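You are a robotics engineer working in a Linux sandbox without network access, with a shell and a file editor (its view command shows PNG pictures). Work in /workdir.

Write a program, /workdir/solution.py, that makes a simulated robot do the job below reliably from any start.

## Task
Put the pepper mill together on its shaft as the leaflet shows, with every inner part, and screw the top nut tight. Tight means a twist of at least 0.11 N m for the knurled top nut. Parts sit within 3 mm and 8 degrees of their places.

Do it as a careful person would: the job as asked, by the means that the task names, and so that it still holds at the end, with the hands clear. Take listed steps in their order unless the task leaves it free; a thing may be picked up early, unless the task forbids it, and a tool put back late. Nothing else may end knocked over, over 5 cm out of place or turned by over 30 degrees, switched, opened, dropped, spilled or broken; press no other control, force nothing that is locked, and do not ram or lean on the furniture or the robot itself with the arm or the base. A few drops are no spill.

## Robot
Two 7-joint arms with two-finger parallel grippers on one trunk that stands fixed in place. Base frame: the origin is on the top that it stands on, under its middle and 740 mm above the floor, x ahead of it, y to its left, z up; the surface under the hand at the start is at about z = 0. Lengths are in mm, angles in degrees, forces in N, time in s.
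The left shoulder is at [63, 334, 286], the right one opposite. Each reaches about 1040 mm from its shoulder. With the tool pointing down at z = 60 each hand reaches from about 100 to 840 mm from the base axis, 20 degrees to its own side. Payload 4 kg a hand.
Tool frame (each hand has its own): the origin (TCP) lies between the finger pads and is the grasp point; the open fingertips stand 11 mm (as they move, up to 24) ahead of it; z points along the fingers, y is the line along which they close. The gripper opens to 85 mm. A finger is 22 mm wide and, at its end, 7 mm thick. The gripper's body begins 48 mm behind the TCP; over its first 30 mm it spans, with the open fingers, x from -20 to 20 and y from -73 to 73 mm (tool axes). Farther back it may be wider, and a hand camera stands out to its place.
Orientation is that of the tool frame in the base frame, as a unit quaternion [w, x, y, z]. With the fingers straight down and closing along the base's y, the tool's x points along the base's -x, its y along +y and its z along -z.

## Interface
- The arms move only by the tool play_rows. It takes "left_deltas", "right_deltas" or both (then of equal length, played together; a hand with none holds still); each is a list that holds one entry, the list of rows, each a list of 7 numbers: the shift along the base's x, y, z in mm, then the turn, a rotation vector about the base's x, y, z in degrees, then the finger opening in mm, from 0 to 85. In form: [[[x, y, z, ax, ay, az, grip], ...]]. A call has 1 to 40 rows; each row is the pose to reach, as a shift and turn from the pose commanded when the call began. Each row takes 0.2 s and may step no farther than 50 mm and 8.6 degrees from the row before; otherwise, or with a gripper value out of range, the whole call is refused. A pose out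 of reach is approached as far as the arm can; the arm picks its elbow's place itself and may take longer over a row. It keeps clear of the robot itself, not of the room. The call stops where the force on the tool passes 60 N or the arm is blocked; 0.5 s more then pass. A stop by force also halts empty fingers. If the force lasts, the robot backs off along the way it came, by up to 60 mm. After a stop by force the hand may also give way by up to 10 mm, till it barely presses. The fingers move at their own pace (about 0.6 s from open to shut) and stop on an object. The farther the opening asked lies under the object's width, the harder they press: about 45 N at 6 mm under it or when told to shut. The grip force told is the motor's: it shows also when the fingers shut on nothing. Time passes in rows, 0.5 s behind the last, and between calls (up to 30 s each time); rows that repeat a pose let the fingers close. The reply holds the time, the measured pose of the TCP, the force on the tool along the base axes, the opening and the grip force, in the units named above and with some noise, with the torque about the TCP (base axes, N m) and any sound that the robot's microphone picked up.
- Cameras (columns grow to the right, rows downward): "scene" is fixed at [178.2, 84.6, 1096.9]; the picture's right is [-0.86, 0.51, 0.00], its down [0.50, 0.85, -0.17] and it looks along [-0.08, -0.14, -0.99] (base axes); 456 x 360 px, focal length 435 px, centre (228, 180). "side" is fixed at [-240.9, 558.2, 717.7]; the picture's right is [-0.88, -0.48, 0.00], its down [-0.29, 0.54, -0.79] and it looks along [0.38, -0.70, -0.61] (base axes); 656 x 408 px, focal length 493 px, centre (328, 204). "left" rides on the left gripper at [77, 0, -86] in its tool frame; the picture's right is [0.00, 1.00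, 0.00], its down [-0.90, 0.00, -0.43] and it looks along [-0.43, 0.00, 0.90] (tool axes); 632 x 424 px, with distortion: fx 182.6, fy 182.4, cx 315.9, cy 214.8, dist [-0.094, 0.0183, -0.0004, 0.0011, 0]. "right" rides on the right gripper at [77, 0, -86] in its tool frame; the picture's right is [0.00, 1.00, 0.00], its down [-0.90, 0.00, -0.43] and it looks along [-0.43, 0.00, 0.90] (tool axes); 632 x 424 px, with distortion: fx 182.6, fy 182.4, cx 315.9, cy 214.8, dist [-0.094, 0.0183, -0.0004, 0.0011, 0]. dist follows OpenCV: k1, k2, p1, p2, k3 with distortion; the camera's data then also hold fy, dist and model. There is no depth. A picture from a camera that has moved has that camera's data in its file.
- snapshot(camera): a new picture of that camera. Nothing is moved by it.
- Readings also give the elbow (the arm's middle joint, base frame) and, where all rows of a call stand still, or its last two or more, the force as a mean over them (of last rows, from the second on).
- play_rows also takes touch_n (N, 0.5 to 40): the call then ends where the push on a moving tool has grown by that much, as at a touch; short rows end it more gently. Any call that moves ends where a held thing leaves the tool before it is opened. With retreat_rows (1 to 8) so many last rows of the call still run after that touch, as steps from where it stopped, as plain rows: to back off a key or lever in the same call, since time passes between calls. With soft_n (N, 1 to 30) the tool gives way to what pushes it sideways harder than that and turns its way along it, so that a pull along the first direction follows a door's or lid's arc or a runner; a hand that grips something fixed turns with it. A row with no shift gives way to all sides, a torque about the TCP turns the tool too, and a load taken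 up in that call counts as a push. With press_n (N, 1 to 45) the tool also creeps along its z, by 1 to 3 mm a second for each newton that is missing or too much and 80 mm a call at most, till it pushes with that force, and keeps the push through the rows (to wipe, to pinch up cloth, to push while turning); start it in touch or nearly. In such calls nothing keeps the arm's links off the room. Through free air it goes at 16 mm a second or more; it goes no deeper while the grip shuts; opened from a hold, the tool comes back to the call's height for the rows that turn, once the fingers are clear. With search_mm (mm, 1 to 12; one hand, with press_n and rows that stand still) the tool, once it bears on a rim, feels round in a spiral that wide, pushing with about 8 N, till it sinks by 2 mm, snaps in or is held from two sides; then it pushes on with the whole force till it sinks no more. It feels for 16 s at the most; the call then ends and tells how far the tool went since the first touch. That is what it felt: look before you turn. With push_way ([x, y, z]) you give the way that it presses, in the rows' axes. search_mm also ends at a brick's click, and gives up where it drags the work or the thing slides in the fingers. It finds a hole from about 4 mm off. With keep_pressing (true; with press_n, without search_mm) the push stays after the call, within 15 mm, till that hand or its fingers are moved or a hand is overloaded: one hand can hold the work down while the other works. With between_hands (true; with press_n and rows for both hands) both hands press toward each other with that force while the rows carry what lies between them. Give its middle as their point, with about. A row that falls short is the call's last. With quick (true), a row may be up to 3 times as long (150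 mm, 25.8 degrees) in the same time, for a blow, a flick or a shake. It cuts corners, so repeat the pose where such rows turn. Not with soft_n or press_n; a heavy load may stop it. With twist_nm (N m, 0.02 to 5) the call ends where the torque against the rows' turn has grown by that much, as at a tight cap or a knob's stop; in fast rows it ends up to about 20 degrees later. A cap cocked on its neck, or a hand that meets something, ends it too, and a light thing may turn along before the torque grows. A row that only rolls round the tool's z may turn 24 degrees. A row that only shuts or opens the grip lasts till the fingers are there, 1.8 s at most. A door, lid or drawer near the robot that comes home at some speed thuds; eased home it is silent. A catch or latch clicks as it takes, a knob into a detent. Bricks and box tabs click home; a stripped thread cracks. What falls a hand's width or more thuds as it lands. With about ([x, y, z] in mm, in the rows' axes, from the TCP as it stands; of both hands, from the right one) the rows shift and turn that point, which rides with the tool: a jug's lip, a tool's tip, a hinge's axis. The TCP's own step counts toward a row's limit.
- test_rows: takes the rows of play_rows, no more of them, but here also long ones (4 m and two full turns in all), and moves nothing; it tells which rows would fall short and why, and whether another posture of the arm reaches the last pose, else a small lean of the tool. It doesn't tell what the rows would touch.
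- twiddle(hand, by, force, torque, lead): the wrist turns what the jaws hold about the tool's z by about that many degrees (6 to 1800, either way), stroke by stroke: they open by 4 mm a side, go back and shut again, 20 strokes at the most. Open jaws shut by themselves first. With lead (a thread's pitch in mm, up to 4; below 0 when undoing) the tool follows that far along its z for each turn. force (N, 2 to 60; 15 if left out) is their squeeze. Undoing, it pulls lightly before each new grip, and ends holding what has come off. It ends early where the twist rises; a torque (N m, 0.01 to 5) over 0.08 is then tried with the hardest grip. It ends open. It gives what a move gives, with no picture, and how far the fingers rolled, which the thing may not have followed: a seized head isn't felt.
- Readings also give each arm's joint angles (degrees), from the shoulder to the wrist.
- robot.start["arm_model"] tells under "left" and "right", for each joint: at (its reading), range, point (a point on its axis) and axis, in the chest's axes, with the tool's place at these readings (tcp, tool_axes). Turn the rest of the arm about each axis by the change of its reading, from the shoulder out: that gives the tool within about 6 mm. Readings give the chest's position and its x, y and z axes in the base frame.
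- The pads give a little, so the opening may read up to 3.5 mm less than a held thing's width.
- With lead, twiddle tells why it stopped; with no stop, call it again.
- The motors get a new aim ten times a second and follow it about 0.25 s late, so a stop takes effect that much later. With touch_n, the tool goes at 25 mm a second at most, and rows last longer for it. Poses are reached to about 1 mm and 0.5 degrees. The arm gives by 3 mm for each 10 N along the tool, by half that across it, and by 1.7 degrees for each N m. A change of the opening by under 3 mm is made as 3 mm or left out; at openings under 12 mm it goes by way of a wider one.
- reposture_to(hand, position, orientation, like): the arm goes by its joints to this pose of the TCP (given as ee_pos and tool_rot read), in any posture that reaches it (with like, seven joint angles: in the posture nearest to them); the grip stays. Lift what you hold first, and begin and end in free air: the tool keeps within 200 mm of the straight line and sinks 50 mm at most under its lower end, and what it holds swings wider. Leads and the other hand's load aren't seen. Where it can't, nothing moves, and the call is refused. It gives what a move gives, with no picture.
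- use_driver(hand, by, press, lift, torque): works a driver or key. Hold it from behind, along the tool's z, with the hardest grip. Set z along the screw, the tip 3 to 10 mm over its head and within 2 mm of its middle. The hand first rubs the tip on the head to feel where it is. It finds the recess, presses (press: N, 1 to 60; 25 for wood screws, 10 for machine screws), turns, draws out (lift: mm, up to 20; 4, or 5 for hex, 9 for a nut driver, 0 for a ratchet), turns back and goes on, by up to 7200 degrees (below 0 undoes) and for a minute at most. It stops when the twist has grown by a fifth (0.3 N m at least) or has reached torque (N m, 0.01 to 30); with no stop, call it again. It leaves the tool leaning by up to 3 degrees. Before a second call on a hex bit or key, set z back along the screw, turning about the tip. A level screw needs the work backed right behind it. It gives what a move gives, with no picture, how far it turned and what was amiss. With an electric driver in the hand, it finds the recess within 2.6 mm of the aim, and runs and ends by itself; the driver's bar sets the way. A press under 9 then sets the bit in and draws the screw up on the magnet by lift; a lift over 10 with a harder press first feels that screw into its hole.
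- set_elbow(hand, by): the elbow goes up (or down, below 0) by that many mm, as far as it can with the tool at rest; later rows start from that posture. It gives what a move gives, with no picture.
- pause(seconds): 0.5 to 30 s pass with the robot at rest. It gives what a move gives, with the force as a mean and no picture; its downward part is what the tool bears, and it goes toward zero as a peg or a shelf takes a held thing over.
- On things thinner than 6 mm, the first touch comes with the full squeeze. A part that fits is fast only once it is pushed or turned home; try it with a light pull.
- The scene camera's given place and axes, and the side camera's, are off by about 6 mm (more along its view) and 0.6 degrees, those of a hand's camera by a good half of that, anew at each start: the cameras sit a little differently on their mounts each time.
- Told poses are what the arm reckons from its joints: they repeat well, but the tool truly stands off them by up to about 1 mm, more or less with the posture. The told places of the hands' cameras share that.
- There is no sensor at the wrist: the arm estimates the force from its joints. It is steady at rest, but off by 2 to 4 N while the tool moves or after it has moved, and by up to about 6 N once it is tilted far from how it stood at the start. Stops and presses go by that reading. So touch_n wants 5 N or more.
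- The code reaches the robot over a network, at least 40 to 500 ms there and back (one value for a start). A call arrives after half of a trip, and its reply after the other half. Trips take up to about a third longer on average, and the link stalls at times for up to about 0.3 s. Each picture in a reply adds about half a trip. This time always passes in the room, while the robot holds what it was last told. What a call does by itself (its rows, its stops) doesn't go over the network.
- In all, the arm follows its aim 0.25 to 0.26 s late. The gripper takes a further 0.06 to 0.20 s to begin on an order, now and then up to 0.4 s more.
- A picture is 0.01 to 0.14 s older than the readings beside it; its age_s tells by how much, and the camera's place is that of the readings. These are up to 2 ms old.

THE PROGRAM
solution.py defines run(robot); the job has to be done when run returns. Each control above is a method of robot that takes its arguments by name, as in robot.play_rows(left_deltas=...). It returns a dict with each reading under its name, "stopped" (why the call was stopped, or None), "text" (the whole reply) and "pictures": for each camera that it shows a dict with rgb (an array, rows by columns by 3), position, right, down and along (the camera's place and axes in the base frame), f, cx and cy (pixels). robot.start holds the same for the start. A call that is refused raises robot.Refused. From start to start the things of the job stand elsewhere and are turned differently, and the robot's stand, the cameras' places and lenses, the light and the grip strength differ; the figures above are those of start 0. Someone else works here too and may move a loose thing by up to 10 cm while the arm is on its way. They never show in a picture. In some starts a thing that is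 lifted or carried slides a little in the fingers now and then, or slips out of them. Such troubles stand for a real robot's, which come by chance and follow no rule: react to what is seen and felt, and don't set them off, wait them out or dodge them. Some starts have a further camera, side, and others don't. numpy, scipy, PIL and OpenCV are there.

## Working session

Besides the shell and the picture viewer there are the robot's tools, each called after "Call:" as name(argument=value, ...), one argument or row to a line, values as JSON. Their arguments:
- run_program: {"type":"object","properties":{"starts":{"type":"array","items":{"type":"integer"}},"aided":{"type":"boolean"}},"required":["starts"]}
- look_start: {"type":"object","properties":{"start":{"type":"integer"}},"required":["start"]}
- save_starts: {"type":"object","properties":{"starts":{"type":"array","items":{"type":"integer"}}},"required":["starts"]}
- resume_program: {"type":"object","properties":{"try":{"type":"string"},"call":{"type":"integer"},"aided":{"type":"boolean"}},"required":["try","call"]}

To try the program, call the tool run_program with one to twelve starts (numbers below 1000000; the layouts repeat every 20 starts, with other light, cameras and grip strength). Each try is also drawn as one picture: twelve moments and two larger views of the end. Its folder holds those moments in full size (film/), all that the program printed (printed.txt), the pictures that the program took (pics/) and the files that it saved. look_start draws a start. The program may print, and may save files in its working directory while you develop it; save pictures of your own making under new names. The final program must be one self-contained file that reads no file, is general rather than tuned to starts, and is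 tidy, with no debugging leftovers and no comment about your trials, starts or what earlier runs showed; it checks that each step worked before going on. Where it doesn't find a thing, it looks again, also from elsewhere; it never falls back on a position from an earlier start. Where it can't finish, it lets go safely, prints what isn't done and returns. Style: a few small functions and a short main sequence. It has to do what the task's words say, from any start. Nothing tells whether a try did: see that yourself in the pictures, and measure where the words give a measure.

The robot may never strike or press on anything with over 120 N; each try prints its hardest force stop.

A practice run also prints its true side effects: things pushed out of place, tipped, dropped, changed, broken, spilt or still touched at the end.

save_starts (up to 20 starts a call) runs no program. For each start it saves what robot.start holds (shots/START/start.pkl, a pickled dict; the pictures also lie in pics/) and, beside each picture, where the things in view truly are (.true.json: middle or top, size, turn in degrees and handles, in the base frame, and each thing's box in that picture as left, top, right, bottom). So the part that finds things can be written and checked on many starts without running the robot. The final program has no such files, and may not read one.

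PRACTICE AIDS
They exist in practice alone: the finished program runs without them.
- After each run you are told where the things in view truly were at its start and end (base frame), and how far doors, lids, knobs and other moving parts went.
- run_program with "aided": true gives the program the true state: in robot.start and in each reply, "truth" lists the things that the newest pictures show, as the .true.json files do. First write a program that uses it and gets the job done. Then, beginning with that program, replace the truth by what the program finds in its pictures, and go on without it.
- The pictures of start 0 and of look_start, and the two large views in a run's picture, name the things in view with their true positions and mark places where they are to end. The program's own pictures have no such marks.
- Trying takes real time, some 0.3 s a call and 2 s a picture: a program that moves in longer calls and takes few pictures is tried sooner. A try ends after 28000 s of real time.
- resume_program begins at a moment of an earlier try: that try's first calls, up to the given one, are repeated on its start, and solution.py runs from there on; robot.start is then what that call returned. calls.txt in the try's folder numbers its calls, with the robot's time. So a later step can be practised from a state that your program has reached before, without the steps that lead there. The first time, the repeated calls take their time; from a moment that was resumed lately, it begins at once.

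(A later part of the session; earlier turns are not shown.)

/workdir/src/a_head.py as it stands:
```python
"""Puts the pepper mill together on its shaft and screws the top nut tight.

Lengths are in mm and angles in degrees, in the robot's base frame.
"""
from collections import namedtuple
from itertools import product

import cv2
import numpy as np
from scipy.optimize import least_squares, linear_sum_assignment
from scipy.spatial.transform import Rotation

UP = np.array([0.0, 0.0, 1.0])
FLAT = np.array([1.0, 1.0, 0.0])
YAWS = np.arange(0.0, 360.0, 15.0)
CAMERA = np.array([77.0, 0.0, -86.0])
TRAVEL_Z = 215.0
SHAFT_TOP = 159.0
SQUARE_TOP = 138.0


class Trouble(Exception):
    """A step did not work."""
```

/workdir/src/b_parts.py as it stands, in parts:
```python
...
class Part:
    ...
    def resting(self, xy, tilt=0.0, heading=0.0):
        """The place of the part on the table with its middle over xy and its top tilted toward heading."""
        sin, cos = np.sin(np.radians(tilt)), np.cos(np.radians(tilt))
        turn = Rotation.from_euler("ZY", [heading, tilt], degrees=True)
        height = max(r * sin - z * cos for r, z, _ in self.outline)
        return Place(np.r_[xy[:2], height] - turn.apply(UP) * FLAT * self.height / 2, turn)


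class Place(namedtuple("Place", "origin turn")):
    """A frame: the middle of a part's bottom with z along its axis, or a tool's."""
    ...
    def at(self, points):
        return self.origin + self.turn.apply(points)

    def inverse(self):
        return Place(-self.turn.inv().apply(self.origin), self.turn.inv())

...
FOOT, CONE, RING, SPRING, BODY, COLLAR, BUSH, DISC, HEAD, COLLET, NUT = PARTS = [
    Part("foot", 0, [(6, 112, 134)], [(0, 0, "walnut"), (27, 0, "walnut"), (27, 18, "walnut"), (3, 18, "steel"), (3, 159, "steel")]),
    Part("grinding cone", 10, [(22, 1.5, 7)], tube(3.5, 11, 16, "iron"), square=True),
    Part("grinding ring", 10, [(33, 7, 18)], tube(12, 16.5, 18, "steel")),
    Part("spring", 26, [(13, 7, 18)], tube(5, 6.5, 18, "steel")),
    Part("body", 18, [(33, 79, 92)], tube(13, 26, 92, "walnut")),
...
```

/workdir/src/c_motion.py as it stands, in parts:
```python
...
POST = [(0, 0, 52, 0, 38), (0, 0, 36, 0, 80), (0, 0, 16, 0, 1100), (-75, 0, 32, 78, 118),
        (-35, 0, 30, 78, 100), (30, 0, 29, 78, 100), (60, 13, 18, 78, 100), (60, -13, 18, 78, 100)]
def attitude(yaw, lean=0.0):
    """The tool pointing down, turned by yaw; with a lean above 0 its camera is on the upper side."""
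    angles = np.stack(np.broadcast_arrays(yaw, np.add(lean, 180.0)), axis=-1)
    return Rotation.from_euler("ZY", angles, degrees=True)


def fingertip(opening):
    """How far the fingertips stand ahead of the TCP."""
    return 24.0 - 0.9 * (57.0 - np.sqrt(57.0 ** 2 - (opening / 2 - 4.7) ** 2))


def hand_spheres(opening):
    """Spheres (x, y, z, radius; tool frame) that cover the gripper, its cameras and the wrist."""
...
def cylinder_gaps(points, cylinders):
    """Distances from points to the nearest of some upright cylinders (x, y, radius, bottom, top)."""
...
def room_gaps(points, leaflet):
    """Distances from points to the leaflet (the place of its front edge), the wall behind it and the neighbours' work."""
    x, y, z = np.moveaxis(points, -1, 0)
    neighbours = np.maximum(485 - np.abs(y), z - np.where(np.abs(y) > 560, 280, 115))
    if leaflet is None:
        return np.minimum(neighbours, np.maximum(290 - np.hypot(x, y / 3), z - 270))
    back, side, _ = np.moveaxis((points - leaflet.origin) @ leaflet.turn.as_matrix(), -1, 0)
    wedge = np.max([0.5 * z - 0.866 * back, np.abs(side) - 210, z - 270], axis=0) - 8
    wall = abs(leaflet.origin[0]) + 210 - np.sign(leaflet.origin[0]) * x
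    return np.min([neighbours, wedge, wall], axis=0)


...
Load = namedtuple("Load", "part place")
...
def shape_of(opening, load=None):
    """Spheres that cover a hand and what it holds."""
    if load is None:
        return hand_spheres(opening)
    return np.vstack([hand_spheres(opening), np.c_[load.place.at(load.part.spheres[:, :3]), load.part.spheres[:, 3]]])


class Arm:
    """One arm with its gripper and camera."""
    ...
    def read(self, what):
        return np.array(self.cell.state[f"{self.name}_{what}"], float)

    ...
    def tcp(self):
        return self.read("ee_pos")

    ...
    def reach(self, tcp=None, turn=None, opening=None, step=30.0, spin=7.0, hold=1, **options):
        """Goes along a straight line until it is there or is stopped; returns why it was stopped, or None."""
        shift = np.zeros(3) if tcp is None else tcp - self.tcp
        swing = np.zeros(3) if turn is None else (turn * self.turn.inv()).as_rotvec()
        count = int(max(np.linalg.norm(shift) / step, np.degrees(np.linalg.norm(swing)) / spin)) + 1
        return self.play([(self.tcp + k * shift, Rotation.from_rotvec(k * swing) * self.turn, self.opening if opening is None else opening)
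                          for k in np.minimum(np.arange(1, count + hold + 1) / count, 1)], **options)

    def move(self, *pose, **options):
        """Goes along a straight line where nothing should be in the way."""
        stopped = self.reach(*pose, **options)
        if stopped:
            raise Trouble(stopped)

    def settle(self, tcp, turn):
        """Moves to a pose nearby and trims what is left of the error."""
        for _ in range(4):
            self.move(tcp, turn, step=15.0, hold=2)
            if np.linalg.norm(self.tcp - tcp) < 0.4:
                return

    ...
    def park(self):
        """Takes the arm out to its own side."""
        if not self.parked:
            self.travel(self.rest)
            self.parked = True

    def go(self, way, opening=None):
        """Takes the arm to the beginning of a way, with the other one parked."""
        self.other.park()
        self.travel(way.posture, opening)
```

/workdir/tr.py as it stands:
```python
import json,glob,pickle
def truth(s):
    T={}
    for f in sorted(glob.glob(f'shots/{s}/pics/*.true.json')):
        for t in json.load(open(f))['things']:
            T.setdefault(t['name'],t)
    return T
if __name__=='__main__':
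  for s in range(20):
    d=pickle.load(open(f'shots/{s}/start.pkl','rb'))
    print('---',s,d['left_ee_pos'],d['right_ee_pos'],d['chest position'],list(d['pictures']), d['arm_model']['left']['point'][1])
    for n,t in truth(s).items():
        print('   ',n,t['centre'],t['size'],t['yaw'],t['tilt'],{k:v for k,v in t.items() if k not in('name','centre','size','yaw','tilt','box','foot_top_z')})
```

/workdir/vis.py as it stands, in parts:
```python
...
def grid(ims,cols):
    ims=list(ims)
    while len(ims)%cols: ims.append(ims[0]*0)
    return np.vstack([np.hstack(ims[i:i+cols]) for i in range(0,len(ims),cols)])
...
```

```bash
cd /workdir && python3 - <<'E'
s=open('src/c_motion.py').read()
s=s.replace("return np.minimum(neighbours, np.maximum(290 - np.hypot(x, y / 3), z - 270))","return np.min([neighbours, z - 270, 510 - x], axis=0)")
open('src/c_motion.py','w').write(s)
E
cat > src/d_cell.py <<'E'
# ---------------------------------------------------------------- the cell

class Cell:
    """The robot and what it knows of the table: the leaflet, the parts' places and those on the shaft."""

    def __init__(self, robot):
        self.robot, self.state = robot, dict(robot.start)
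        self.leaflet, self.places, self.stack = None, {}, [FOOT]
        self.arms = [Arm(self, "left"), Arm(self, "right")]

    def call(self, control, **arguments):
        """Works a control of the robot; returns why it was stopped, or None."""
        try:
            self.state.update(getattr(self.robot, control)(**arguments))
        except self.robot.Refused as refusal:
            raise Trouble(f"{control} was refused: {refusal}") from refusal
        return self.state["stopped"]

    @property
    def mill(self):
        return self.places[FOOT].origin

    def set_mill(self, xy):
        self.places.update({part: Place(np.r_[xy[:2], part.seat], Rotation.identity()) for part in self.stack})

    def obstacles(self, skip=()):
        """Upright cylinders that cover the camera post and the parts."""
        cylinders = list(POST)
        for part, place in self.places.items():
            for radius, low, high in () if part in skip else part.cylinders:
                a, b = place.at(np.outer([low, high], UP))
                rim = radius * np.sin(np.radians(place.tilt))
                cylinders.append((*(a + b)[:2] / 2, np.hypot(radius, np.hypot(*(a - b)[:2]) / 2),
                                  min(a[2], b[2]) - rim, max(a[2], b[2]) + rim))
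        return cylinders


E
cat > src/f_plans.py <<'E'
# ---------------------------------------------------------------- planning grips

Grip = namedtuple("Grip", "way load width")


def hold(part, band, tilt, lean, goal):
    """The load with most of the band between the pads, and the fingers off the table at both tilts of the part."""
    width, low, high = band
    turn, tip = Rotation.from_euler("y", tilt - 180 - lean, degrees=True), fingertip(width) * UP
    across, deep = (grid.ravel() for grid in np.meshgrid(np.arange(-12.0, 13), np.arange(-6.0, 26, 0.25)))
    origins = tip + np.c_[across, 0 * across, -deep] - turn.apply(UP) * (low + high) / 2
    line = origins[:, None] + np.outer(np.linspace(low, high, 15), turn.apply(UP)) - tip
    cover = np.minimum(11 - np.abs(line[..., 0]), -line[..., 2]).clip(0, 3).mean(1) - 1e-3 * (across ** 2 + deep ** 2)
    for pose, floor in ((tilt, 1.5 if tilt or lean else low), (goal, -3.0)):
        up = attitude(0, lean + pose - tilt).inv().apply(UP)
        cover -= 9 * (part.resting([0, 0], pose).origin[2] + (tip - origins) @ up - 11 * abs(up[0]) < floor - 0.01)
    return Load(part, Place(origins[cover.argmax()], turn)) if cover.max() > 0.4 else None


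def tool_paths(places, load, slant=False):
    """Ways of the tool from above to where its load is at these places, and the tool's turns."""
    tools = [place @ load.place.inverse() for place in places]
    tcps, turns = np.array([tool.origin for tool in tools]), Rotation.concatenate([tool.turn for tool in tools])
    back = -turns.apply(UP) if slant else UP
    near = [tcps + distance * back for distance in (70, 40, 18, 0)]
    top = near[0] * FLAT + np.outer(np.maximum(TRAVEL_Z, tcps[:, 2] + 125), UP)
    return np.stack([top, (top + near[0]) / 2, *near], 1), turns


def grips(cell, part, place, arms, band, lean=0.0, side=1, swing=0.0):
    """The grips on a part with this lean, the best first; afterward its tilt is to be less by swing."""
    tilt, axis = round(place.tilt), place.turn.apply(UP)
    load = hold(part, band, side * tilt, lean, side * (tilt - swing))
    if load is None:
        return []
    hand = hand_spheres(band[0])
    hand = hand[hand[:, 2] < -55]
    if (cylinder_gaps(load.place.inverse().at(hand[:, :3]), [(0, 0, *c) for c in part.cylinders]) < hand[:, 3] - 4).any():
        return []
    yaws = YAWS if tilt in (0, 180) else [np.degrees(np.arctan2(side * axis[1], side * axis[0]))]
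    middle = place.at(part.height / 2 * UP)
    paths, turns = tool_paths([part.resting(middle, side * tilt, yaw) for yaw in yaws], load, slant=True)
    shape, cost = shape_of(band[0] + 16, load), 0.25 * abs(lean) + 4 * (lean < 0)
    return sorted((Grip(way, load, band[0]) for arm in arms for way in arm.ways(paths, turns, shape, [part], cost)),
                  key=lambda grip: grip.way.score)


def fitting_ways(arm, load, mill, sweep=0.0):
    """The ways down the shaft on which the wrist has room to turn clockwise by sweep."""
    part = load.part
    low = max(part.seat, SHAFT_TOP - 45 + load.place.inverse().origin[2] * -1)
    turns = attitude(YAWS)
    paths = np.stack([mill + height * UP - turns.apply(load.place.origin) for height in (SHAFT_TOP + 55, SHAFT_TOP, low)], 1)
    ways = arm.ways(paths, turns, shape_of(part.bands[0][0] + 12, load), arm.cell.stack)
    rolls = np.array([way.posture[6] for way in ways if way.score < 40])
    return [way for way in ways if all((np.abs(rolls - way.posture[6] - k) < 9).any() for k in np.arange(0, sweep + 1, 15))]


def fitters(cell, mill):
    """The arms that can fit parts to a mill standing there."""
    loads = [hold(part, part.bands[0], 0, 0, 0) for part in (BODY, COLLAR)]
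    return [arm for arm in cell.arms if all(fitting_ways(arm, load, mill, 150) for load in loads)]


def free_spots(cell, part):
    """Places in the open where a part can stand, the handiest first."""
    spots = np.array([(x, y, 0.0) for x, y in product(np.arange(140, 341, 15), np.arange(-240, 241, 15))])
    room = np.min([cylinder_gaps(spots + z * UP, cell.obstacles([part])) for z in (5, 85)], axis=0) - part.radius
    room = np.minimum(room, room_gaps(spots, cell.leaflet) - 60 - part.radius)
    cost = np.hypot(spots[:, 0] - 240, spots[:, 1]) - 3 * np.minimum(room, 55)
    chosen = []
    for spot in spots[np.argsort(cost)][room[np.argsort(cost)] > 18]:
        if all(np.linalg.norm(spot - other) > 40 for other in chosen):
            chosen.append(spot)
    return chosen[:10]


def putting_way(arm, load, tilt, spots):
    """A way to set the load down at the first of the spots where the arm can, or None."""
    for spot in spots:
        places = [load.part.resting(spot, tilt, yaw) for yaw in YAWS]
        paths, turns = tool_paths([Place(place.origin + 6 * UP, place.turn) for place in places], load)
        ways = arm.ways(paths, turns, shape_of(2 * load.part.radius + 12, load), [load.part])
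        if ways and ways[0].score < 25:
            return ways[0]


def plan_shift(cell, part):
    """A grip and a way that bring a part into the open, upright or nearer to it."""
    place = cell.places[part]
    tilt, spots = round(place.tilt), free_spots(cell, part)
    if part is FOOT:
        spots = sorted(spots, key=lambda spot: -len(fitters(cell, spot)))
    else:
        arms = fitters(cell, cell.mill)
        spots = [spot for spot in spots if grips(cell, part, part.resting(spot), arms, part.bands[0])]
    swing = tilt if tilt < 120 else 90
    choices = [(1, lean) for lean in (0, 15, -15, 30, -30, 45, -45, 60)] if not tilt else [
        (side, side * lean) for side in (1, -1) for lean in (30, 45, 60)]
    found = [(grip, side) for side, lean in choices
             for grip in grips(cell, part, place, cell.arms, part.bands[-1 if tilt or lean else 0], lean, side, swing)[:2]]
    for grip, side in sorted(found, key=lambda pair: pair[0].way.score):
        way = putting_way(grip.way.arm, grip.load, side * (tilt - swing), spots)
        if way:
            return grip, way
    raise Trouble(f"the {part.name} lies where no hand can take it")


E
cat > x_truth.py <<'E'
# ---- truth in place of eyes (development only)
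import pickle
np.set_printoptions(suppress=True,precision=1)
def true_places(cell):
    out={}
    for t in cell.state['truth']:
        for part in PARTS:
            if t['name'].split()[-1]==part.name.split()[-1] and abs(t['centre'][1])<480: out[part]=t
    return out
def true_leaflet(T):
    for t in T:
        if t['name']=='leaflet':
            R=Rotation.from_euler('z',t['yaw']+90,degrees=True); return Place(np.r_[t['centre'][:2],0]-R.apply([96,0,0]),R)
    R=Rotation.from_euler('z',175,degrees=True); return Place(np.array([-255,90,0])-R.apply([96,0,0]),R)
def snap(arm,name=None):
    arm.cell.call('snapshot',camera=arm.name); p=arm.cell.state['pictures'][arm.name]
    if name:
        p['tcp']=arm.tcp;p['R']=arm.turn.as_matrix();p['w']=arm.read('grip_width');p['truth']=arm.cell.state['truth'];p['load']=arm.load and (arm.load.part.name,arm.load.place.origin,arm.load.place.turn.as_matrix())
        pickle.dump(p,open('%04d_%s.pkl'%(arm.cell.state['t'],name.replace(' ','-')),'wb'))
    return true_places(arm.cell)
def show(cell,*parts):
    T=true_places(cell)
    print('      ',' | '.join(f"{p.name} {T[p]['centre']} yaw {T[p]['yaw']} tilt {T[p]['tilt']} z {T[p]['foot_top_z']}" for p in parts if p in T))
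def notes(cell):
    extra=[l.split('; the commanded')[0] for l in cell.state['text'].split('\n') if not l.startswith(('t:','left_','right_','chest','left joints','right joints','taken'))]
    if extra: print('      >>',extra)
E
cat > mock.py <<'E'
import pickle,sys,time,numpy as np
exec(''.join(open(f).read() for f in 'src/a_head.py src/b_parts.py src/c_motion.py src/d_cell.py src/f_plans.py x_truth.py'.split()))
from tr import truth
class Robot:
    class Refused(Exception): pass
    def __init__(s,k): s.start=pickle.load(open(f'shots/{k}/start.pkl','rb'))
def cell_of(k):
    c=Cell(Robot(k)); T=list(truth(k).values()); c.state['truth']=T; c.leaflet=true_leaflet(T)
    for p,t in true_places(c).items(): c.places[p]=p.resting(t['centre'])
    for a in c.arms: c.state[a.name+'_joint angles']=a.rest
    return c
if __name__=='__main__':
  for k in map(int,sys.argv[1:]):
    c=cell_of(k); t0=time.time(); out=[]
    def shift(p):
        try:
            g,w=plan_shift(c,p); at=(Place(w.path[-1],w.turn)@g.load.place).origin
            out.append(f"{p.name}:{g.way.arm.name[0]} lean {180-g.load.place.tilt:.0f} sc {g.way.score:.0f}->{at[:2].round()}"); c.places[p]=p.resting(at)
        except Trouble as e: out.append('!!!'+str(e))
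    arms=fitters(c,c.mill)
    if not arms: shift(FOOT); arms=fitters(c,c.mill)
    for p in PARTS[1:]:
        if p not in c.places: continue
        g=grips(c,p,c.places[p],arms,p.bands[0])
        if not g or g[0].way.score>35: shift(p)
        c.stack.append(p); c.set_mill(c.mill)
    print(k,[a.name for a in arms],round(time.time()-t0),out)
E
python3 mock.py 0 1 2 3 4 5 6 7 8 9 & python3 mock.py 10 11 12 13 14 15 16 17 18 19; wait
```

```text
10 ['right'] 2 ['grinding ring:l lean 0 sc 13->[245.   0.]', 'top nut:l lean 0 sc 13->[230.   0.]']
11 ['left', 'right'] 4 ['grinding cone:l lean 30 sc 21->[ 170. -105.]', 'head:r lean 15 sc 16->[140.  90.]', 'top nut:l lean 30 sc 20->[ 170. -105.]']
12 ['right'] 2 ['body:l lean 0 sc 13->[140. -30.]', 'guide bush:l lean 0 sc 13->[260.   0.]']
13 ['left', 'right'] 3 ['collar:r lean 30 sc 21->[245.   0.]', 'top nut:l lean 30 sc 26->[245.   0.]']
14 ['left'] 3 ['grinding ring:r lean 0 sc 13->[245.  60.]', 'spring:l lean 30 sc 29->[245.  45.]', 'collar:r lean 0 sc 13->[230.  75.]']
15 ['left', 'right'] 4 ['collar:r lean 15 sc 19->[245. -30.]', 'drive disc:r lean 15 sc 24->[245. -30.]', 'collet:l lean 30 sc 20->[245. -30.]']
16 ['left', 'right'] 6 ['grinding cone:r lean 30 sc 64->[260.  -0.]', 'grinding ring:r lean 30 sc 20->[260.   0.]', 'head:r lean 15 sc 21->[275.   0.]', 'collet:r lean 15 sc 16->[260.  -0.]', 'top nut:r lean 30 sc 20->[260.  -0.]']
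17 ['left', 'right'] 4 ['foot:l lean 0 sc 13->[245.   0.]', 'collet:l lean 15 sc 16->[185.  75.]']
18 ['left', 'right'] 2 ['head:r lean 15 sc 16->[185. -30.]']
19 ['left', 'right'] 4 ['grinding cone:r lean 30 sc 25->[215. -90.]', 'body:l lean 30 sc 20->[ 230. -105.]', 'guide bush:l lean 30 sc 20->[170. -15.]']
0 ['left'] 4 ['grinding cone:r lean 15 sc 18->[200.  15.]', 'body:l lean 15 sc 16->[170.  60.]', 'collar:r lean 30 sc 22->[170.  60.]', 'head:r lean 0 sc 13->[170.  60.]']
1 ['left'] 3 ['grinding cone:r lean 15 sc 16->[245. -15.]', 'spring:r lean 0 sc 13->[245. -15.]', 'collet:r lean 0 sc 13->[230.   0.]']
2 ['left', 'right'] 6 ['foot:r lean 0 sc 14->[215.  30.]', 'collar:r lean 15 sc 20->[140. -30.]', 'head:r lean 15 sc 16->[185. -75.]', 'collet:l lean 45 sc 24->[215. -60.]']
3 ['left', 'right'] 7 ['grinding ring:r lean 15 sc 16->[230.   0.]', 'spring:r lean 15 sc 23->[245.   0.]', 'collar:r lean 30 sc 21->[215.  -0.]', 'head:l lean 30 sc 25->[215.   0.]', 'collet:l lean 45 sc 24->[230.  -0.]']
4 ['left', 'right'] 4 ['spring:r lean 15 sc 16->[200.  60.]', 'drive disc:r lean 45 sc 24->[215.  60.]', 'top nut:l lean 30 sc 22->[215.   0.]']
5 ['right'] 3 ['grinding ring:r lean 15 sc 17->[185.  15.]', 'head:l lean 30 sc 24->[200. -15.]', 'top nut:l lean 15 sc 21->[230.   0.]']
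6 ['left', 'right'] 4 ['drive disc:r lean 15 sc 16->[200. -15.]', 'head:r lean 15 sc 16->[185. -15.]']
7 ['left', 'right'] 3 ['grinding ring:l lean 15 sc 16->[230.   0.]', 'collet:l lean 30 sc 20->[230.   0.]']
8 ['left'] 4 ['grinding cone:l lean 45 sc 31->[245.   0.]', 'drive disc:r lean 0 sc 13->[245.   0.]', 'head:r lean 0 sc 13->[230.   0.]', 'top nut:r lean 45 sc 45->[245.   0.]']
9 ['left', 'right'] 6 ['foot:r lean 15 sc 16->[155.  15.]', 'grinding ring:r lean 15 sc 17->[260.  15.]', 'drive disc:r lean 30 sc 20->[245.  -0.]', 'collet:l lean 15 sc 16->[245.   0.]']
```

```bash
cd /workdir && cat > x1.py <<'E'
# ---- experiment: all fits with the true state
def tool(arm): return Place(arm.tcp,arm.turn)
def update(arm,name=None):
    for p,t in snap(arm,name).items():
        if p is FOOT: arm.cell.set_mill(t['centre'])
        elif p not in arm.cell.stack and not(arm.load and arm.load.part is p):
            if t['tilt']>10: raise Trouble(f'{p.name} is tilted {t}')
            if p in arm.cell.places and np.linalg.norm(arm.cell.places[p].origin[:2]-t['centre'][:2])>6: print('MOVED',p.name,arm.cell.places[p].origin,t['centre'],arm.cell.state['t'])
            arm.cell.places[p]=p.resting(t['centre'])
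def pick(cell,grip):
    way,load,width=grip; arm=way.arm; part=load.part; was=cell.places[part].origin
    arm.go(way,width+16); update(arm,'hi_'+part.name)
    if np.linalg.norm(cell.places[part].origin-was)>6: raise Trouble('moved')
    arm.move(way.path[2],way.turn); arm.move(way.path[3],way.turn,hold=2); update(arm,'lo_'+part.name)
    d=cell.places[part].origin-was
    if np.linalg.norm(d)>6: arm.move(way.path[2],way.turn);arm.move(way.path[0],way.turn); raise Trouble('moved')
    arm.settle(way.path[4]+d,way.turn); arm.move(way.path[5]+d,way.turn,step=5,touch_n=10,hold=2)
    arm.move(opening=max(0,width-8),hold=4); print('   pick',part.name,arm.name,'lean',round(180-load.place.tilt),'width',arm.read('grip_width'),arm.read('grip_force'),'t',cell.state['t'])
    arm.load=load; snap(arm,'grip_'+part.name)
    if part is not FOOT: del cell.places[part]
    else: cell.places.pop(FOOT)
    try:
        arm.move(way.path[2]+d,way.turn,hold=0); arm.move(way.path[0]+d,way.turn)
    except Trouble: notes(cell); print('   SLIP at',arm.tcp,cell.state['t']); raise
    snap(arm,'lift_'+part.name); show(cell,part)
    return arm
def shift(cell,part):
    grip,way=plan_shift(cell,part); arm=pick(cell,grip)
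    arm.go(way); arm.move(way.path[3],way.turn); arm.reach(way.path[-1]-12*UP,way.turn,step=3,touch_n=6)
    print('   put',(tool(arm)@arm.load.place).origin); arm.load=None
    arm.move(opening=2*part.radius+12 if part is not FOOT else 25,hold=4); arm.move(way.path[0],way.turn); update(arm,'put_'+part.name); show(cell,part)
POKES=[(0,0)]+[(r*np.cos(a),r*np.sin(a)) for r,n in ((1.3,5),(2.5,8)) for a in np.linspace(0,2*np.pi,n,False)]
def fit(arm):
    cell=arm.cell; load=arm.load; part=load.part
    way=fitting_ways(arm,load,cell.mill,150 if part is NUT or part.square else 0)[0]; arm.go(way); R=way.turn
    over=lambda h,s=(0,0): cell.mill+[*s,h]-R.apply(load.place.origin)
    bottom=lambda:(tool(arm)@load.place).origin[2]
    arm.move(over(SHAFT_TOP+25),R,hold=2); update(arm,'over_'+part.name)
    low=max(part.seat-8,114-R.apply(-load.place.origin)[2]); h=SHAFT_TOP+4
    for s in POKES:
        arm.settle(over(h,s),R); st=arm.reach(over(low,s),R,step=3,touch_n=6)
        print('   poke',np.round(s,1),'bottom %.1f'%bottom(),arm.read('wrist_force'),bool(st))
        if part.square and abs(bottom()-SQUARE_TOP)<4.5:
            snap(arm); show(cell,FOOT,part)
            for k in range(6):
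                st=arm.reach(None,arm.turn*Rotation.from_euler('z',20,degrees=True),spin=3,press_n=7); notes(cell)
                print('   turn',k,'bottom %.1f'%bottom(),arm.read('wrist_force'),arm.read('ft_torque'),arm.read('joint angles')[6])
                if bottom()<SQUARE_TOP-6: break
            snap(arm); show(cell,FOOT,part); R=arm.turn
            st=arm.reach(np.r_[arm.tcp[:2],over(low)[2]],R,step=3,touch_n=6); print('   on','bottom %.1f'%bottom(),arm.read('wrist_force'),bool(st))
        if not st or bottom()<part.seat+4 or part is NUT: break
        h=bottom()+4
    snap(arm,'down_'+part.name); show(cell,FOOT,part)
    if part is NUT: return
    if st:
        arm.reach(hold=6,press_n=20); print('   pressed','bottom %.1f'%bottom(),arm.read('wrist_force')); notes(cell)
    arm.load=None; arm.move(opening=part.bands[0][0]+12,hold=4); cell.stack.append(part)
    arm.move(np.r_[arm.tcp[:2],TRAVEL_Z],R); update(arm,'up_'+part.name); show(cell,FOOT,part)
def run(robot):
    cell=Cell(robot); cell.leaflet=true_leaflet(robot.start['truth'])
    for p,t in true_places(cell).items(): cell.places[p]=p.resting(t['centre'])
    for a in cell.arms: a.move(np.array([min(a.tcp[0],380),a.tcp[1],max(a.tcp[2],340)]))
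    for a in sorted(cell.arms,key=lambda a:-a.side*a.tcp[1]): a.park()
    if not fitters(cell,cell.mill): shift(cell,FOOT)
    for part in PARTS[1:]:
        print(part.name)
        for attempt in range(5):
            try:
                g=grips(cell,part,cell.places[part],fitters(cell,cell.mill),part.bands[0])
                if not g or g[0].way.score>35: shift(cell,part); continue
                fit(pick(cell,g[0])); break
            except Trouble as e:
                print('   TROUBLE',e,cell.state['t']); notes(cell)
                for a in cell.arms:
                    if not a.parked:
                        if a.load: return
                        a.move(np.r_[a.tcp[:2],max(a.tcp[2],TRAVEL_Z)],opening=85,hold=5); snap(a,'lost_'+part.name); show(cell,part); update(a)
E
cat > bx.sh <<'E'
cat src/a_head.py src/b_parts.py src/c_motion.py src/d_cell.py src/f_plans.py x_truth.py "$@" > solution.py; python3 -c "import ast;ast.parse(open('solution.py').read())"
E
sh bx.sh x1.py; rm src/b_motion.py
```

```text
(no output)
```

Call:
run_program(
  starts=[7,13,15,19],
  aided=true,
)

```text
start 7: the program crashed; ended at 605 s after 380 calls; force stops 0; side effects: none; picture: runs/012_start7/film.png
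truly, at the start (base frame, mm): pepper mill foot middle [206.0, 136.0, 80.0], turned 86.0 degrees; grinding cone middle [274.0, -219.0, 8.0], turned -146.0 degrees; grinding ring middle [290.0, -362.0, 9.0], turned -167.0 degrees; mill spring middle [313.0, 156.0, 9.0], turned 141.0 degrees; mill body middle [238.0, -155.0, 46.0], turned 20.0 degrees; maple collar middle [330.0, -133.0, 5.0], turned -84.0 degrees; guide bush middle [70.0, -175.0, 9.0], turned 154.0 degrees; drive disc middle [128.0, 199.0, 5.0], turned -31.0 degrees; mill head middle [196.0, 250.0, 20.0], turned 93.0 degrees; brass collet middle [281.0, -432.0, 4.0], turned -12.0 degrees; knurled top nut middle [148.0, -22.0, 9.0], turned 57.0 degrees; leaflet middle [488.0, -80.0, 133.0], turned -86.0 degrees
truly, at the end (base frame, mm): pepper mill foot middle [207.0, 138.0, 80.0], turned 13.0 degrees; grinding cone middle [207.0, 138.0, 18.0], turned 103.0 degrees; grinding ring middle [207.0, 138.0, 19.0], turned -171.0 degrees; mill spring middle [208.0, 138.0, 35.0], turned 129.0 degrees; mill body middle [207.0, 138.0, 64.0], turned 9.0 degrees; maple collar middle [207.0, 137.0, 99.0], turned -104.0 degrees; guide bush middle [207.0, 138.0, 112.0], turned -133.0 degrees; drive disc middle [207.0, 138.0, 125.0], turned -170.0 degrees; mill head middle [207.0, 138.0, 126.0], turned 108.0 degrees; brass collet middle [210.0, 52.0, 4.0], turned 169.0 degrees; knurled top nut middle [148.0, -22.0, 9.0], turned 57.0 degrees; leaflet middle [488.0, -80.0, 133.0], turned -86.0 degrees; acorn finial middle [140.0, 435.0, 12.0], turned 90.0 degrees; acorn finial middle [140.0, 545.0, 12.0], turned 90.0 degrees; acorn finial middle [70.0, 545.0, 12.0], turned 90.0 degrees; acorn finial middle [140.0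, 490.0, 12.0], turned 90.0 degrees
 138.0, 128.0] yaw 108.0 tilt 1 z [107.0, 149.0]
   pressed bottom 101.6 [ 0.  -4.1 16.8]
       foot [207.0, 138.0, 80.0] yaw 13.0 tilt 0 z [0.0, 159.0] | head [207.0, 138.0, 126.0] yaw 108.0 tilt 1 z [105.0, 146.0]
collet
   pick collet right lean 15 width 22.1 31.9 t 562.2
       collet [291.0, -417.0, 192.0] yaw -12.0 tilt 1 z [188.0, 196.0]
   put [230.4  -0.1   0.6]
       collet [229.0, 0.0, 4.0] yaw -27.0 tilt 0 z [0.0, 8.0]
   pick collet right lean 0 width 22.1 25.5 t 596.0
       collet [229.0, 1.0, 193.0] yaw -27.0 tilt 1 z [189.0, 198.0]
   TROUBLE the part slipped out of the fingers 601.3
      >> ['heard: thud', 'stopped in row 4 (right hand): the held thing left the tool']
       collet [210.0, 52.0, 4.0] yaw 169.0 tilt 180 z [0.0, 8.0]
Traceback (most recent call last):
  File "solution.py", line 581, in run
    fit(pick(cell,g[0])); break
    ~~~^^^^^^^^^^^^^^^^^
  File "solution.py", line 545, in fit
    way=fitting_ways(arm,load,cell.mill,150 if part is NUT or part.square else 0)[0]; arm.go(way); R=way.turn
                                                                                      ~~~~~~^^^^^
  File "solution.py", line 337, in go
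    self.travel(way.posture, opening)
    ~~~~~~~~~~~^^^^^^^^^^^^^^^^^^^^^^
  File "solution.py", line 321, in travel
    stopped = self.play([(tcps[i], turns[int(i)], opening) for i in [*picks, picks[-1], picks[-1]]])
  File "solution.py", line 260, in play
    raise Trouble("the part slipped out of the fingers")
<run_path>.Trouble: the part slipped out of the fingers

During handling of the above exception, another exception occurred:

Traceback (most recent call last):
  File "solution.py", line 587, in run
    a.move(np.r_[a.tcp[:2],max(a.tcp[2],TRAVEL_Z)],opening=85,hold=5); snap(a,'lost_'+part.name); show(cell,part); update(a)
                                                                                                                   ~~~~~~^^^
  File "solution.py", line 517, in update
    if t['tilt']>10: raise Trouble(f'{p.name} is tilted {t}')
                     ^^^^^^^^^^^^^^^^^^^^^^^^^^^^^^^^^^^^^^^^
<run_path>.Trouble: collet is tilted {'name': 'brass collet', 'centre': [210.0, 52.0, 4.0], 'size': [21.0, 21.0, 8.0], 'yaw': 169.0, 'tilt': 180, 'foot_top_z': [0.0, 8.0]}

start 13: the program crashed; ended at 104 s after 57 calls; force stops 0; side effects: none; picture: runs/012_start13/film.png
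truly, at the start (base frame, mm): pepper mill foot middle [323.0, -95.0, 80.0], turned -57.0 degrees; grinding cone middle [151.0, 35.0, 8.0], turned -175.0 degrees; grinding ring middle [292.0, 38.0, 9.0], turned -46.0 degrees; mill spring middle [347.0, 118.0, 9.0], turned 142.0 degrees; mill body middle [169.0, -93.0, 46.0], turned 125.0 degrees; maple collar middle [160.0, 329.0, 5.0], turned 86.0 degrees; guide bush middle [156.0, 101.0, 9.0], turned 98.0 degrees; drive disc middle [370.0, 176.0, 5.0], turned 121.0 degrees; mill head middle [168.0, 240.0, 20.0], turned 123.0 degrees; brass collet middle [200.0, -182.0, 4.0], turned 46.0 degrees; knurled top nut middle [67.0, -251.0, 9.0], turned -49.0 degrees; leaflet middle [517.0, 12.0, 133.0], turned -93.0 degrees
truly, at the end (base frame, mm): pepper mill foot middle [323.0, -95.0, 80.0], turned -67.0 degrees; grinding cone middle [323.0, -94.0, 18.0], turned -155.0 degrees; grinding ring middle [350.0, -13.0, 9.0], turned 172.0 degrees; mill spring middle [347.0, 118.0, 9.0], turned 142.0 degrees; mill body middle [169.0, -93.0, 46.0], turned 125.0 degrees; maple collar middle [160.0, 329.0, 5.0], turned 86.0 degrees; guide bush middle [156.0, 101.0, 9.0], turned 98.0 degrees; drive disc middle [370.0, 176.0, 5.0], turned 121.0 degrees; mill head middle [168.0, 240.0, 20.0], turned 123.0 degrees; brass collet middle [200.0, -182.0, 4.0], turned 46.0 degrees; knurled top nut middle [67.0, -251.0, 9.0], turned -49.0 degrees; leaflet middle [517.0, 12.0, 133.0], turned -93.0 degrees; padauk handle middle [210.0, -690.0, 40.0], turned 90.0 degrees; boxwood handle middle [210.0, -780.0, 40.0], turned 90.0 degrees; blackwood handle middle [300.0, -690.0, 40.0], turned 90.0 degrees
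159.0] | grinding cone [323.0, -95.0, 124.0] yaw -160.0 tilt 0 z [116.0, 133.0]
   on bottom 89.5 [-2.  -1.5 -0.8] False
       foot [323.0, -95.0, 80.0] yaw -67.0 tilt 0 z [0.0, 159.0] | grinding cone [323.0, -95.0, 97.0] yaw -160.0 tilt 0 z [89.0, 105.0]
       foot [323.0, -95.0, 80.0] yaw -67.0 tilt 0 z [0.0, 159.0] | grinding cone [323.0, -94.0, 18.0] yaw -155.0 tilt 0 z [10.0, 26.0]
grinding ring
   pick grinding ring left lean 0 width 33.9 29.8 t 94.1
       grinding ring [292.0, 37.0, 194.0] yaw -46.0 tilt 1 z [185.0, 203.0]
   TROUBLE the part slipped out of the fingers 99.9
      >> ['heard: thud', 'stopped in row 3 (left hand): the held thing left the tool']
       grinding ring [350.0, -13.0, 9.0] yaw 172.0 tilt 180 z [0.0, 18.0]
Traceback (most recent call last):
  File "solution.py", line 581, in run
    fit(pick(cell,g[0])); break
    ~~~^^^^^^^^^^^^^^^^^
  File "solution.py", line 545, in fit
    way=fitting_ways(arm,load,cell.mill,150 if part is NUT or part.square else 0)[0]; arm.go(way); R=way.turn
                                                                                      ~~~~~~^^^^^
  File "solution.py", line 337, in go
    self.travel(way.posture, opening)
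    ~~~~~~~~~~~^^^^^^^^^^^^^^^^^^^^^^
  File "solution.py", line 321, in travel
    stopped = self.play([(tcps[i], turns[int(i)], opening) for i in [*picks, picks[-1], picks[-1]]])
  File "solution.py", line 260, in play
    raise Trouble("the part slipped out of the fingers")
<run_path>.Trouble: the part slipped out of the fingers

During handling of the above exception, another exception occurred:

Traceback (most recent call last):
  File "solution.py", line 587, in run
    a.move(np.r_[a.tcp[:2],max(a.tcp[2],TRAVEL_Z)],opening=85,hold=5); snap(a,'lost_'+part.name); show(cell,part); update(a)
                                                                                                                   ~~~~~~^^^
  File "solution.py", line 517, in update
    if t['tilt']>10: raise Trouble(f'{p.name} is tilted {t}')
                     ^^^^^^^^^^^^^^^^^^^^^^^^^^^^^^^^^^^^^^^^
<run_path>.Trouble: grinding ring is tilted {'name': 'grinding ring', 'centre': [350.0, -13.0, 9.0], 'size': [33.0, 33.0, 18.0], 'yaw': 172.0, 'tilt': 180, 'foot_top_z': [0.0, 18.0]}

start 15: the program ran to its end; ended at 666 s after 371 calls; force stops 0; side effects: mill knob is still touched; picture: runs/012_start15/film.png
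truly, at the start (base frame, mm): pepper mill foot middle [211.0, 62.0, 80.0], turned -105.0 degrees; grinding cone middle [272.0, -1.0, 8.0], turned 10.0 degrees; grinding ring middle [310.0, -244.0, 9.0], turned -118.0 degrees; mill spring middle [292.0, -36.0, 9.0], turned -7.0 degrees; mill body middle [140.0, -93.0, 46.0], turned -92.0 degrees; maple collar middle [29.0, 101.0, 5.0], turned -178.0 degrees; guide bush middle [204.0, -118.0, 9.0], turned 81.0 degrees; drive disc middle [75.0, 42.0, 5.0], turned 12.0 degrees; mill head middle [175.0, 302.0, 20.0], turned -44.0 degrees; brass collet middle [-14.0, -161.0, 4.0], turned 65.0 degrees; knurled top nut middle [162.0, -224.0, 9.0], turned 23.0 degrees; leaflet middle [480.0, 141.0, 133.0], turned -84.0 degrees
truly, at the end (base frame, mm): pepper mill foot middle [212.0, 66.0, 80.0], turned -131.0 degrees; grinding cone middle [212.0, 66.0, 18.0], turned -41.0 degrees; grinding ring middle [211.0, 65.0, 19.0], turned 176.0 degrees; mill spring middle [212.0, 65.0, 35.0], turned -28.0 degrees; mill body middle [211.0, 65.0, 64.0], turned -116.0 degrees; maple collar middle [212.0, 66.0, 99.0], turned 85.0 degrees; guide bush middle [212.0, 66.0, 110.0], turned 59.0 degrees; drive disc middle [212.0, 66.0, 123.0], turned -131.0 degrees; mill head middle [212.0, 66.0, 124.0], turned 0.0 degrees; brass collet middle [212.0, 66.0, 148.0], turned -58.0 degrees; knurled top nut middle [212.0, 66.0, 167.0], turned 173.0 degrees; leaflet middle [480.0, 141.0, 133.0], turned -84.0 degrees; padauk handle middle [210.0, -690.0, 40.0], turned 90.0 degrees; boxwood handle middle [210.0, -780.0, 40.0], turned 90.0 degrees; blackwood handle middle [300.0, -690.0, 40.0], turned 90.0 degrees
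       drive disc [229.0, -30.0, 194.0] yaw -48.0 tilt 0 z [190.0, 199.0]
   poke [0 0] bottom 136.4 [1.5 1.6 0.5] True
       foot [211.0, 63.0, 80.0] yaw -110.0 tilt 0 z [0.0, 159.0] | drive disc [211.0, 63.0, 141.0] yaw -33.0 tilt 0 z [136.0, 146.0]
   turn 0 bottom 136.8 [1.6 2.4 6.4] [-0.3 -0.1  0. ] -102.4
   turn 1 bottom 137.5 [1.  1.  7.1] [-0.2  0.3 -0.1] -119.8
   turn 2 bottom 137.6 [1.7 1.8 7.6] [-0.4  0.3 -0.1] -137.0
   turn 3 bottom 136.9 [ 1.4 -0.5  6.8] [-0.1  0.2 -0.1] -154.0
   turn 4 bottom 125.7 [1.5 2.5 0.1] [-0.4  0.2 -0. ] -170.8
       foot [211.0, 64.0, 80.0] yaw -130.0 tilt 0 z [0.0, 160.0] | drive disc [211.0, 63.0, 131.0] yaw -133.0 tilt 1 z [126.0, 135.0]
   on bottom 119.1 [1.3 2.1 0.6] True
       foot [211.0, 64.0, 80.0] yaw -131.0 tilt 0 z [0.0, 159.0] | drive disc [211.0, 64.0, 124.0] yaw -133.0 tilt 1 z [119.0, 128.0]
   pressed bottom 117.9 [ 0.  -0.3 20.5]
       foot [211.0, 65.0, 80.0] yaw -131.0 tilt 0 z [0.0, 159.0] | drive disc [211.0, 65.0, 123.0] yaw -133.0 tilt 0 z [118.0, 127.0]
head
   pick head right lean 0 width 52.6 34.6 t 504.2
       head [175.0, 302.0, 204.0] yaw -44.0 tilt 0 z [184.0, 224.0]
   poke [0 0] bottom 105.1 [0.9 1.4 0.8] True
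       foot [211.0, 65.0, 80.0] yaw -131.0 tilt 0 z [0.0, 159.0] | head [211.0, 64.0, 124.0] yaw 1.0 tilt 0 z [104.0, 144.0]
   pressed bottom 104.8 [-0.1 -2.9 20.8]
       foot [211.0, 65.0, 80.0] yaw -131.0 tilt 0 z [0.0, 159.0] | head [211.0, 66.0, 124.0] yaw 1.0 tilt 0 z [104.0, 144.0]
collet
   pick collet right lean 15 width 21.6 34.5 t 552.8
       collet [-23.0, -146.0, 192.0] yaw 65.0 tilt 0 z [188.0, 196.0]
   put [245.1 -29.5  -0.1]
       collet [245.0, -30.0, 4.0] yaw -70.0 tilt 0 z [0.0, 8.0]
   pick collet right lean 0 width 21.6 27.5 t 596.4
       collet [245.0, -30.0, 193.0] yaw -70.0 tilt 0 z [189.0, 197.0]
   poke [0 0] bottom 144.0 [1.2 2.3 0.9] True
       foot [211.0, 65.0, 80.0] yaw -131.0 tilt 0 z [0.0, 159.0] | collet [211.0, 65.0, 148.0] yaw -56.0 tilt 0 z [144.0, 152.0]
   pressed bottom 141.9 [-0.3 -0.4 20.5]
       foot [211.0, 66.0, 80.0] yaw -131.0 tilt 0 z [0.0, 159.0] | collet [211.0, 66.0, 148.0] yaw -58.0 tilt 0 z [144.0, 152.0]
top nut
   pick top nut left lean 0 width 20.9 35.0 t 645.6
       top nut [162.0, -224.0, 197.0] yaw 23.0 tilt 0 z [188.0, 206.0]
   poke [0 0] bottom 158.3 [-1.6  0.7  1.2] True
       foot [212.0, 66.0, 80.0] yaw -131.0 tilt 0 z [0.0, 159.0] | top nut [212.0, 66.0, 167.0] yaw 173.0 tilt 0 z [158.0, 176.0]

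start 19: the program crashed; ended at 211 s after 129 calls; force stops 0; side effects: none; picture: runs/012_start19/film.png
truly, at the start (base frame, mm): pepper mill foot middle [246.0, 61.0, 80.0], turned -81.0 degrees; grinding cone middle [89.0, 14.0, 8.0], turned 100.0 degrees; grinding ring middle [110.0, -155.0, 9.0], turned 42.0 degrees; mill spring middle [304.0, -49.0, 9.0], turned -55.0 degrees; mill body middle [53.0, -229.0, 46.0], turned 155.0 degrees; maple collar middle [164.0, -15.0, 5.0], turned -123.0 degrees; guide bush middle [147.0, -289.0, 9.0], turned -147.0 degrees; drive disc middle [119.0, 138.0, 5.0], turned -16.0 degrees; mill head middle [278.0, 196.0, 20.0], turned -143.0 degrees; brass collet middle [257.0, -21.0, 4.0], turned 66.0 degrees; knurled top nut middle [195.0, -351.0, 9.0], turned -11.0 degrees; leaflet middle [501.0, -52.0, 133.0], turned -93.0 degrees; blackwood handle middle [300.0, -690.0, 40.0], turned 90.0 degrees; purpleheart handle middle [300.0, -780.0, 40.0], turned 90.0 degrees; padauk handle middle [210.0, -690.0, 40.0], turned 90.0 degrees; boxwood handle middle [210.0, -780.0, 40.0], turned 90.0 degrees
truly, at the end (base frame, mm): pepper mill foot middle [247.0, 61.0, 80.0], turned -85.0 degrees; grinding cone middle [247.0, 61.0, 18.0], turned 97.0 degrees; grinding ring middle [247.0, 61.0, 19.0], turned 105.0 degrees; mill spring middle [380.0, -5.0, 7.0], turned 21.0 degrees; mill body middle [53.0, -229.0, 46.0], turned 155.0 degrees; maple collar middle [164.0, -15.0, 5.0], turned -123.0 degrees; guide bush middle [147.0, -289.0, 9.0], turned -147.0 degrees; drive disc middle [119.0, 138.0, 5.0], turned -16.0 degrees; mill head middle [278.0, 196.0, 20.0], turned -143.0 degrees; brass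 collet middle [257.0, -21.0, 4.0], turned 66.0 degrees; knurled top nut middle [195.0, -351.0, 9.0], turned -11.0 degrees; leaflet middle [501.0, -52.0, 133.0], turned -93.0 degrees; padauk handle middle [210.0, -690.0, 40.0], turned 90.0 degrees; boxwood handle middle [210.0, -780.0, 40.0], turned 90.0 degrees; blackwood handle middle [300.0, -690.0, 40.0], turned 90.0 degrees
 -2.   1.3] False
       foot [247.0, 61.0, 80.0] yaw -85.0 tilt 0 z [0.0, 159.0] | grinding ring [247.0, 61.0, 91.0] yaw 105.0 tilt 0 z [81.0, 100.0]
       foot [247.0, 61.0, 80.0] yaw -85.0 tilt 0 z [0.0, 159.0] | grinding ring [247.0, 61.0, 19.0] yaw 105.0 tilt 0 z [10.0, 28.0]
spring
MOVED spring [304. -49.   0.] [312.0, 49.0, 9.0] 180.6
   TROUBLE moved 183.8
       spring [312.0, 49.0, 9.0] yaw -55.0 tilt 0 z [0.0, 18.0]
   pick spring left lean 0 width 13.2 34.6 t 202.8
       spring [313.0, 49.0, 194.0] yaw -56.0 tilt 0 z [184.0, 203.0]
   TROUBLE the part slipped out of the fingers 207.9
      >> ['heard: thud, thud', 'stopped in row 4 (left hand): the held thing left the tool']
       spring [380.0, -5.0, 7.0] yaw 21.0 tilt 90 z [-2.0, 16.0]
Traceback (most recent call last):
  File "solution.py", line 581, in run
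    fit(pick(cell,g[0])); break
    ~~~^^^^^^^^^^^^^^^^^
  File "solution.py", line 545, in fit
    way=fitting_ways(arm,load,cell.mill,150 if part is NUT or part.square else 0)[0]; arm.go(way); R=way.turn
                                                                                      ~~~~~~^^^^^
  File "solution.py", line 337, in go
    self.travel(way.posture, opening)
    ~~~~~~~~~~~^^^^^^^^^^^^^^^^^^^^^^
  File "solution.py", line 321, in travel
    stopped = self.play([(tcps[i], turns[int(i)], opening) for i in [*picks, picks[-1], picks[-1]]])
  File "solution.py", line 260, in play
    raise Trouble("the part slipped out of the fingers")
<run_path>.Trouble: the part slipped out of the fingers

During handling of the above exception, another exception occurred:

Traceback (most recent call last):
  File "solution.py", line 587, in run
    a.move(np.r_[a.tcp[:2],max(a.tcp[2],TRAVEL_Z)],opening=85,hold=5); snap(a,'lost_'+part.name); show(cell,part); update(a)
                                                                                                                   ~~~~~~^^^
  File "solution.py", line 517, in update
    if t['tilt']>10: raise Trouble(f'{p.name} is tilted {t}')
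                     ^^^^^^^^^^^^^^^^^^^^^^^^^^^^^^^^^^^^^^^^
<run_path>.Trouble: spring is tilted {'name': 'mill spring', 'centre': [380.0, -5.0, 7.0], 'size': [13.0, 13.0, 18.0], 'yaw': 21.0, 'tilt': 90, 'foot_top_z': [-2.0, 16.0]}
```

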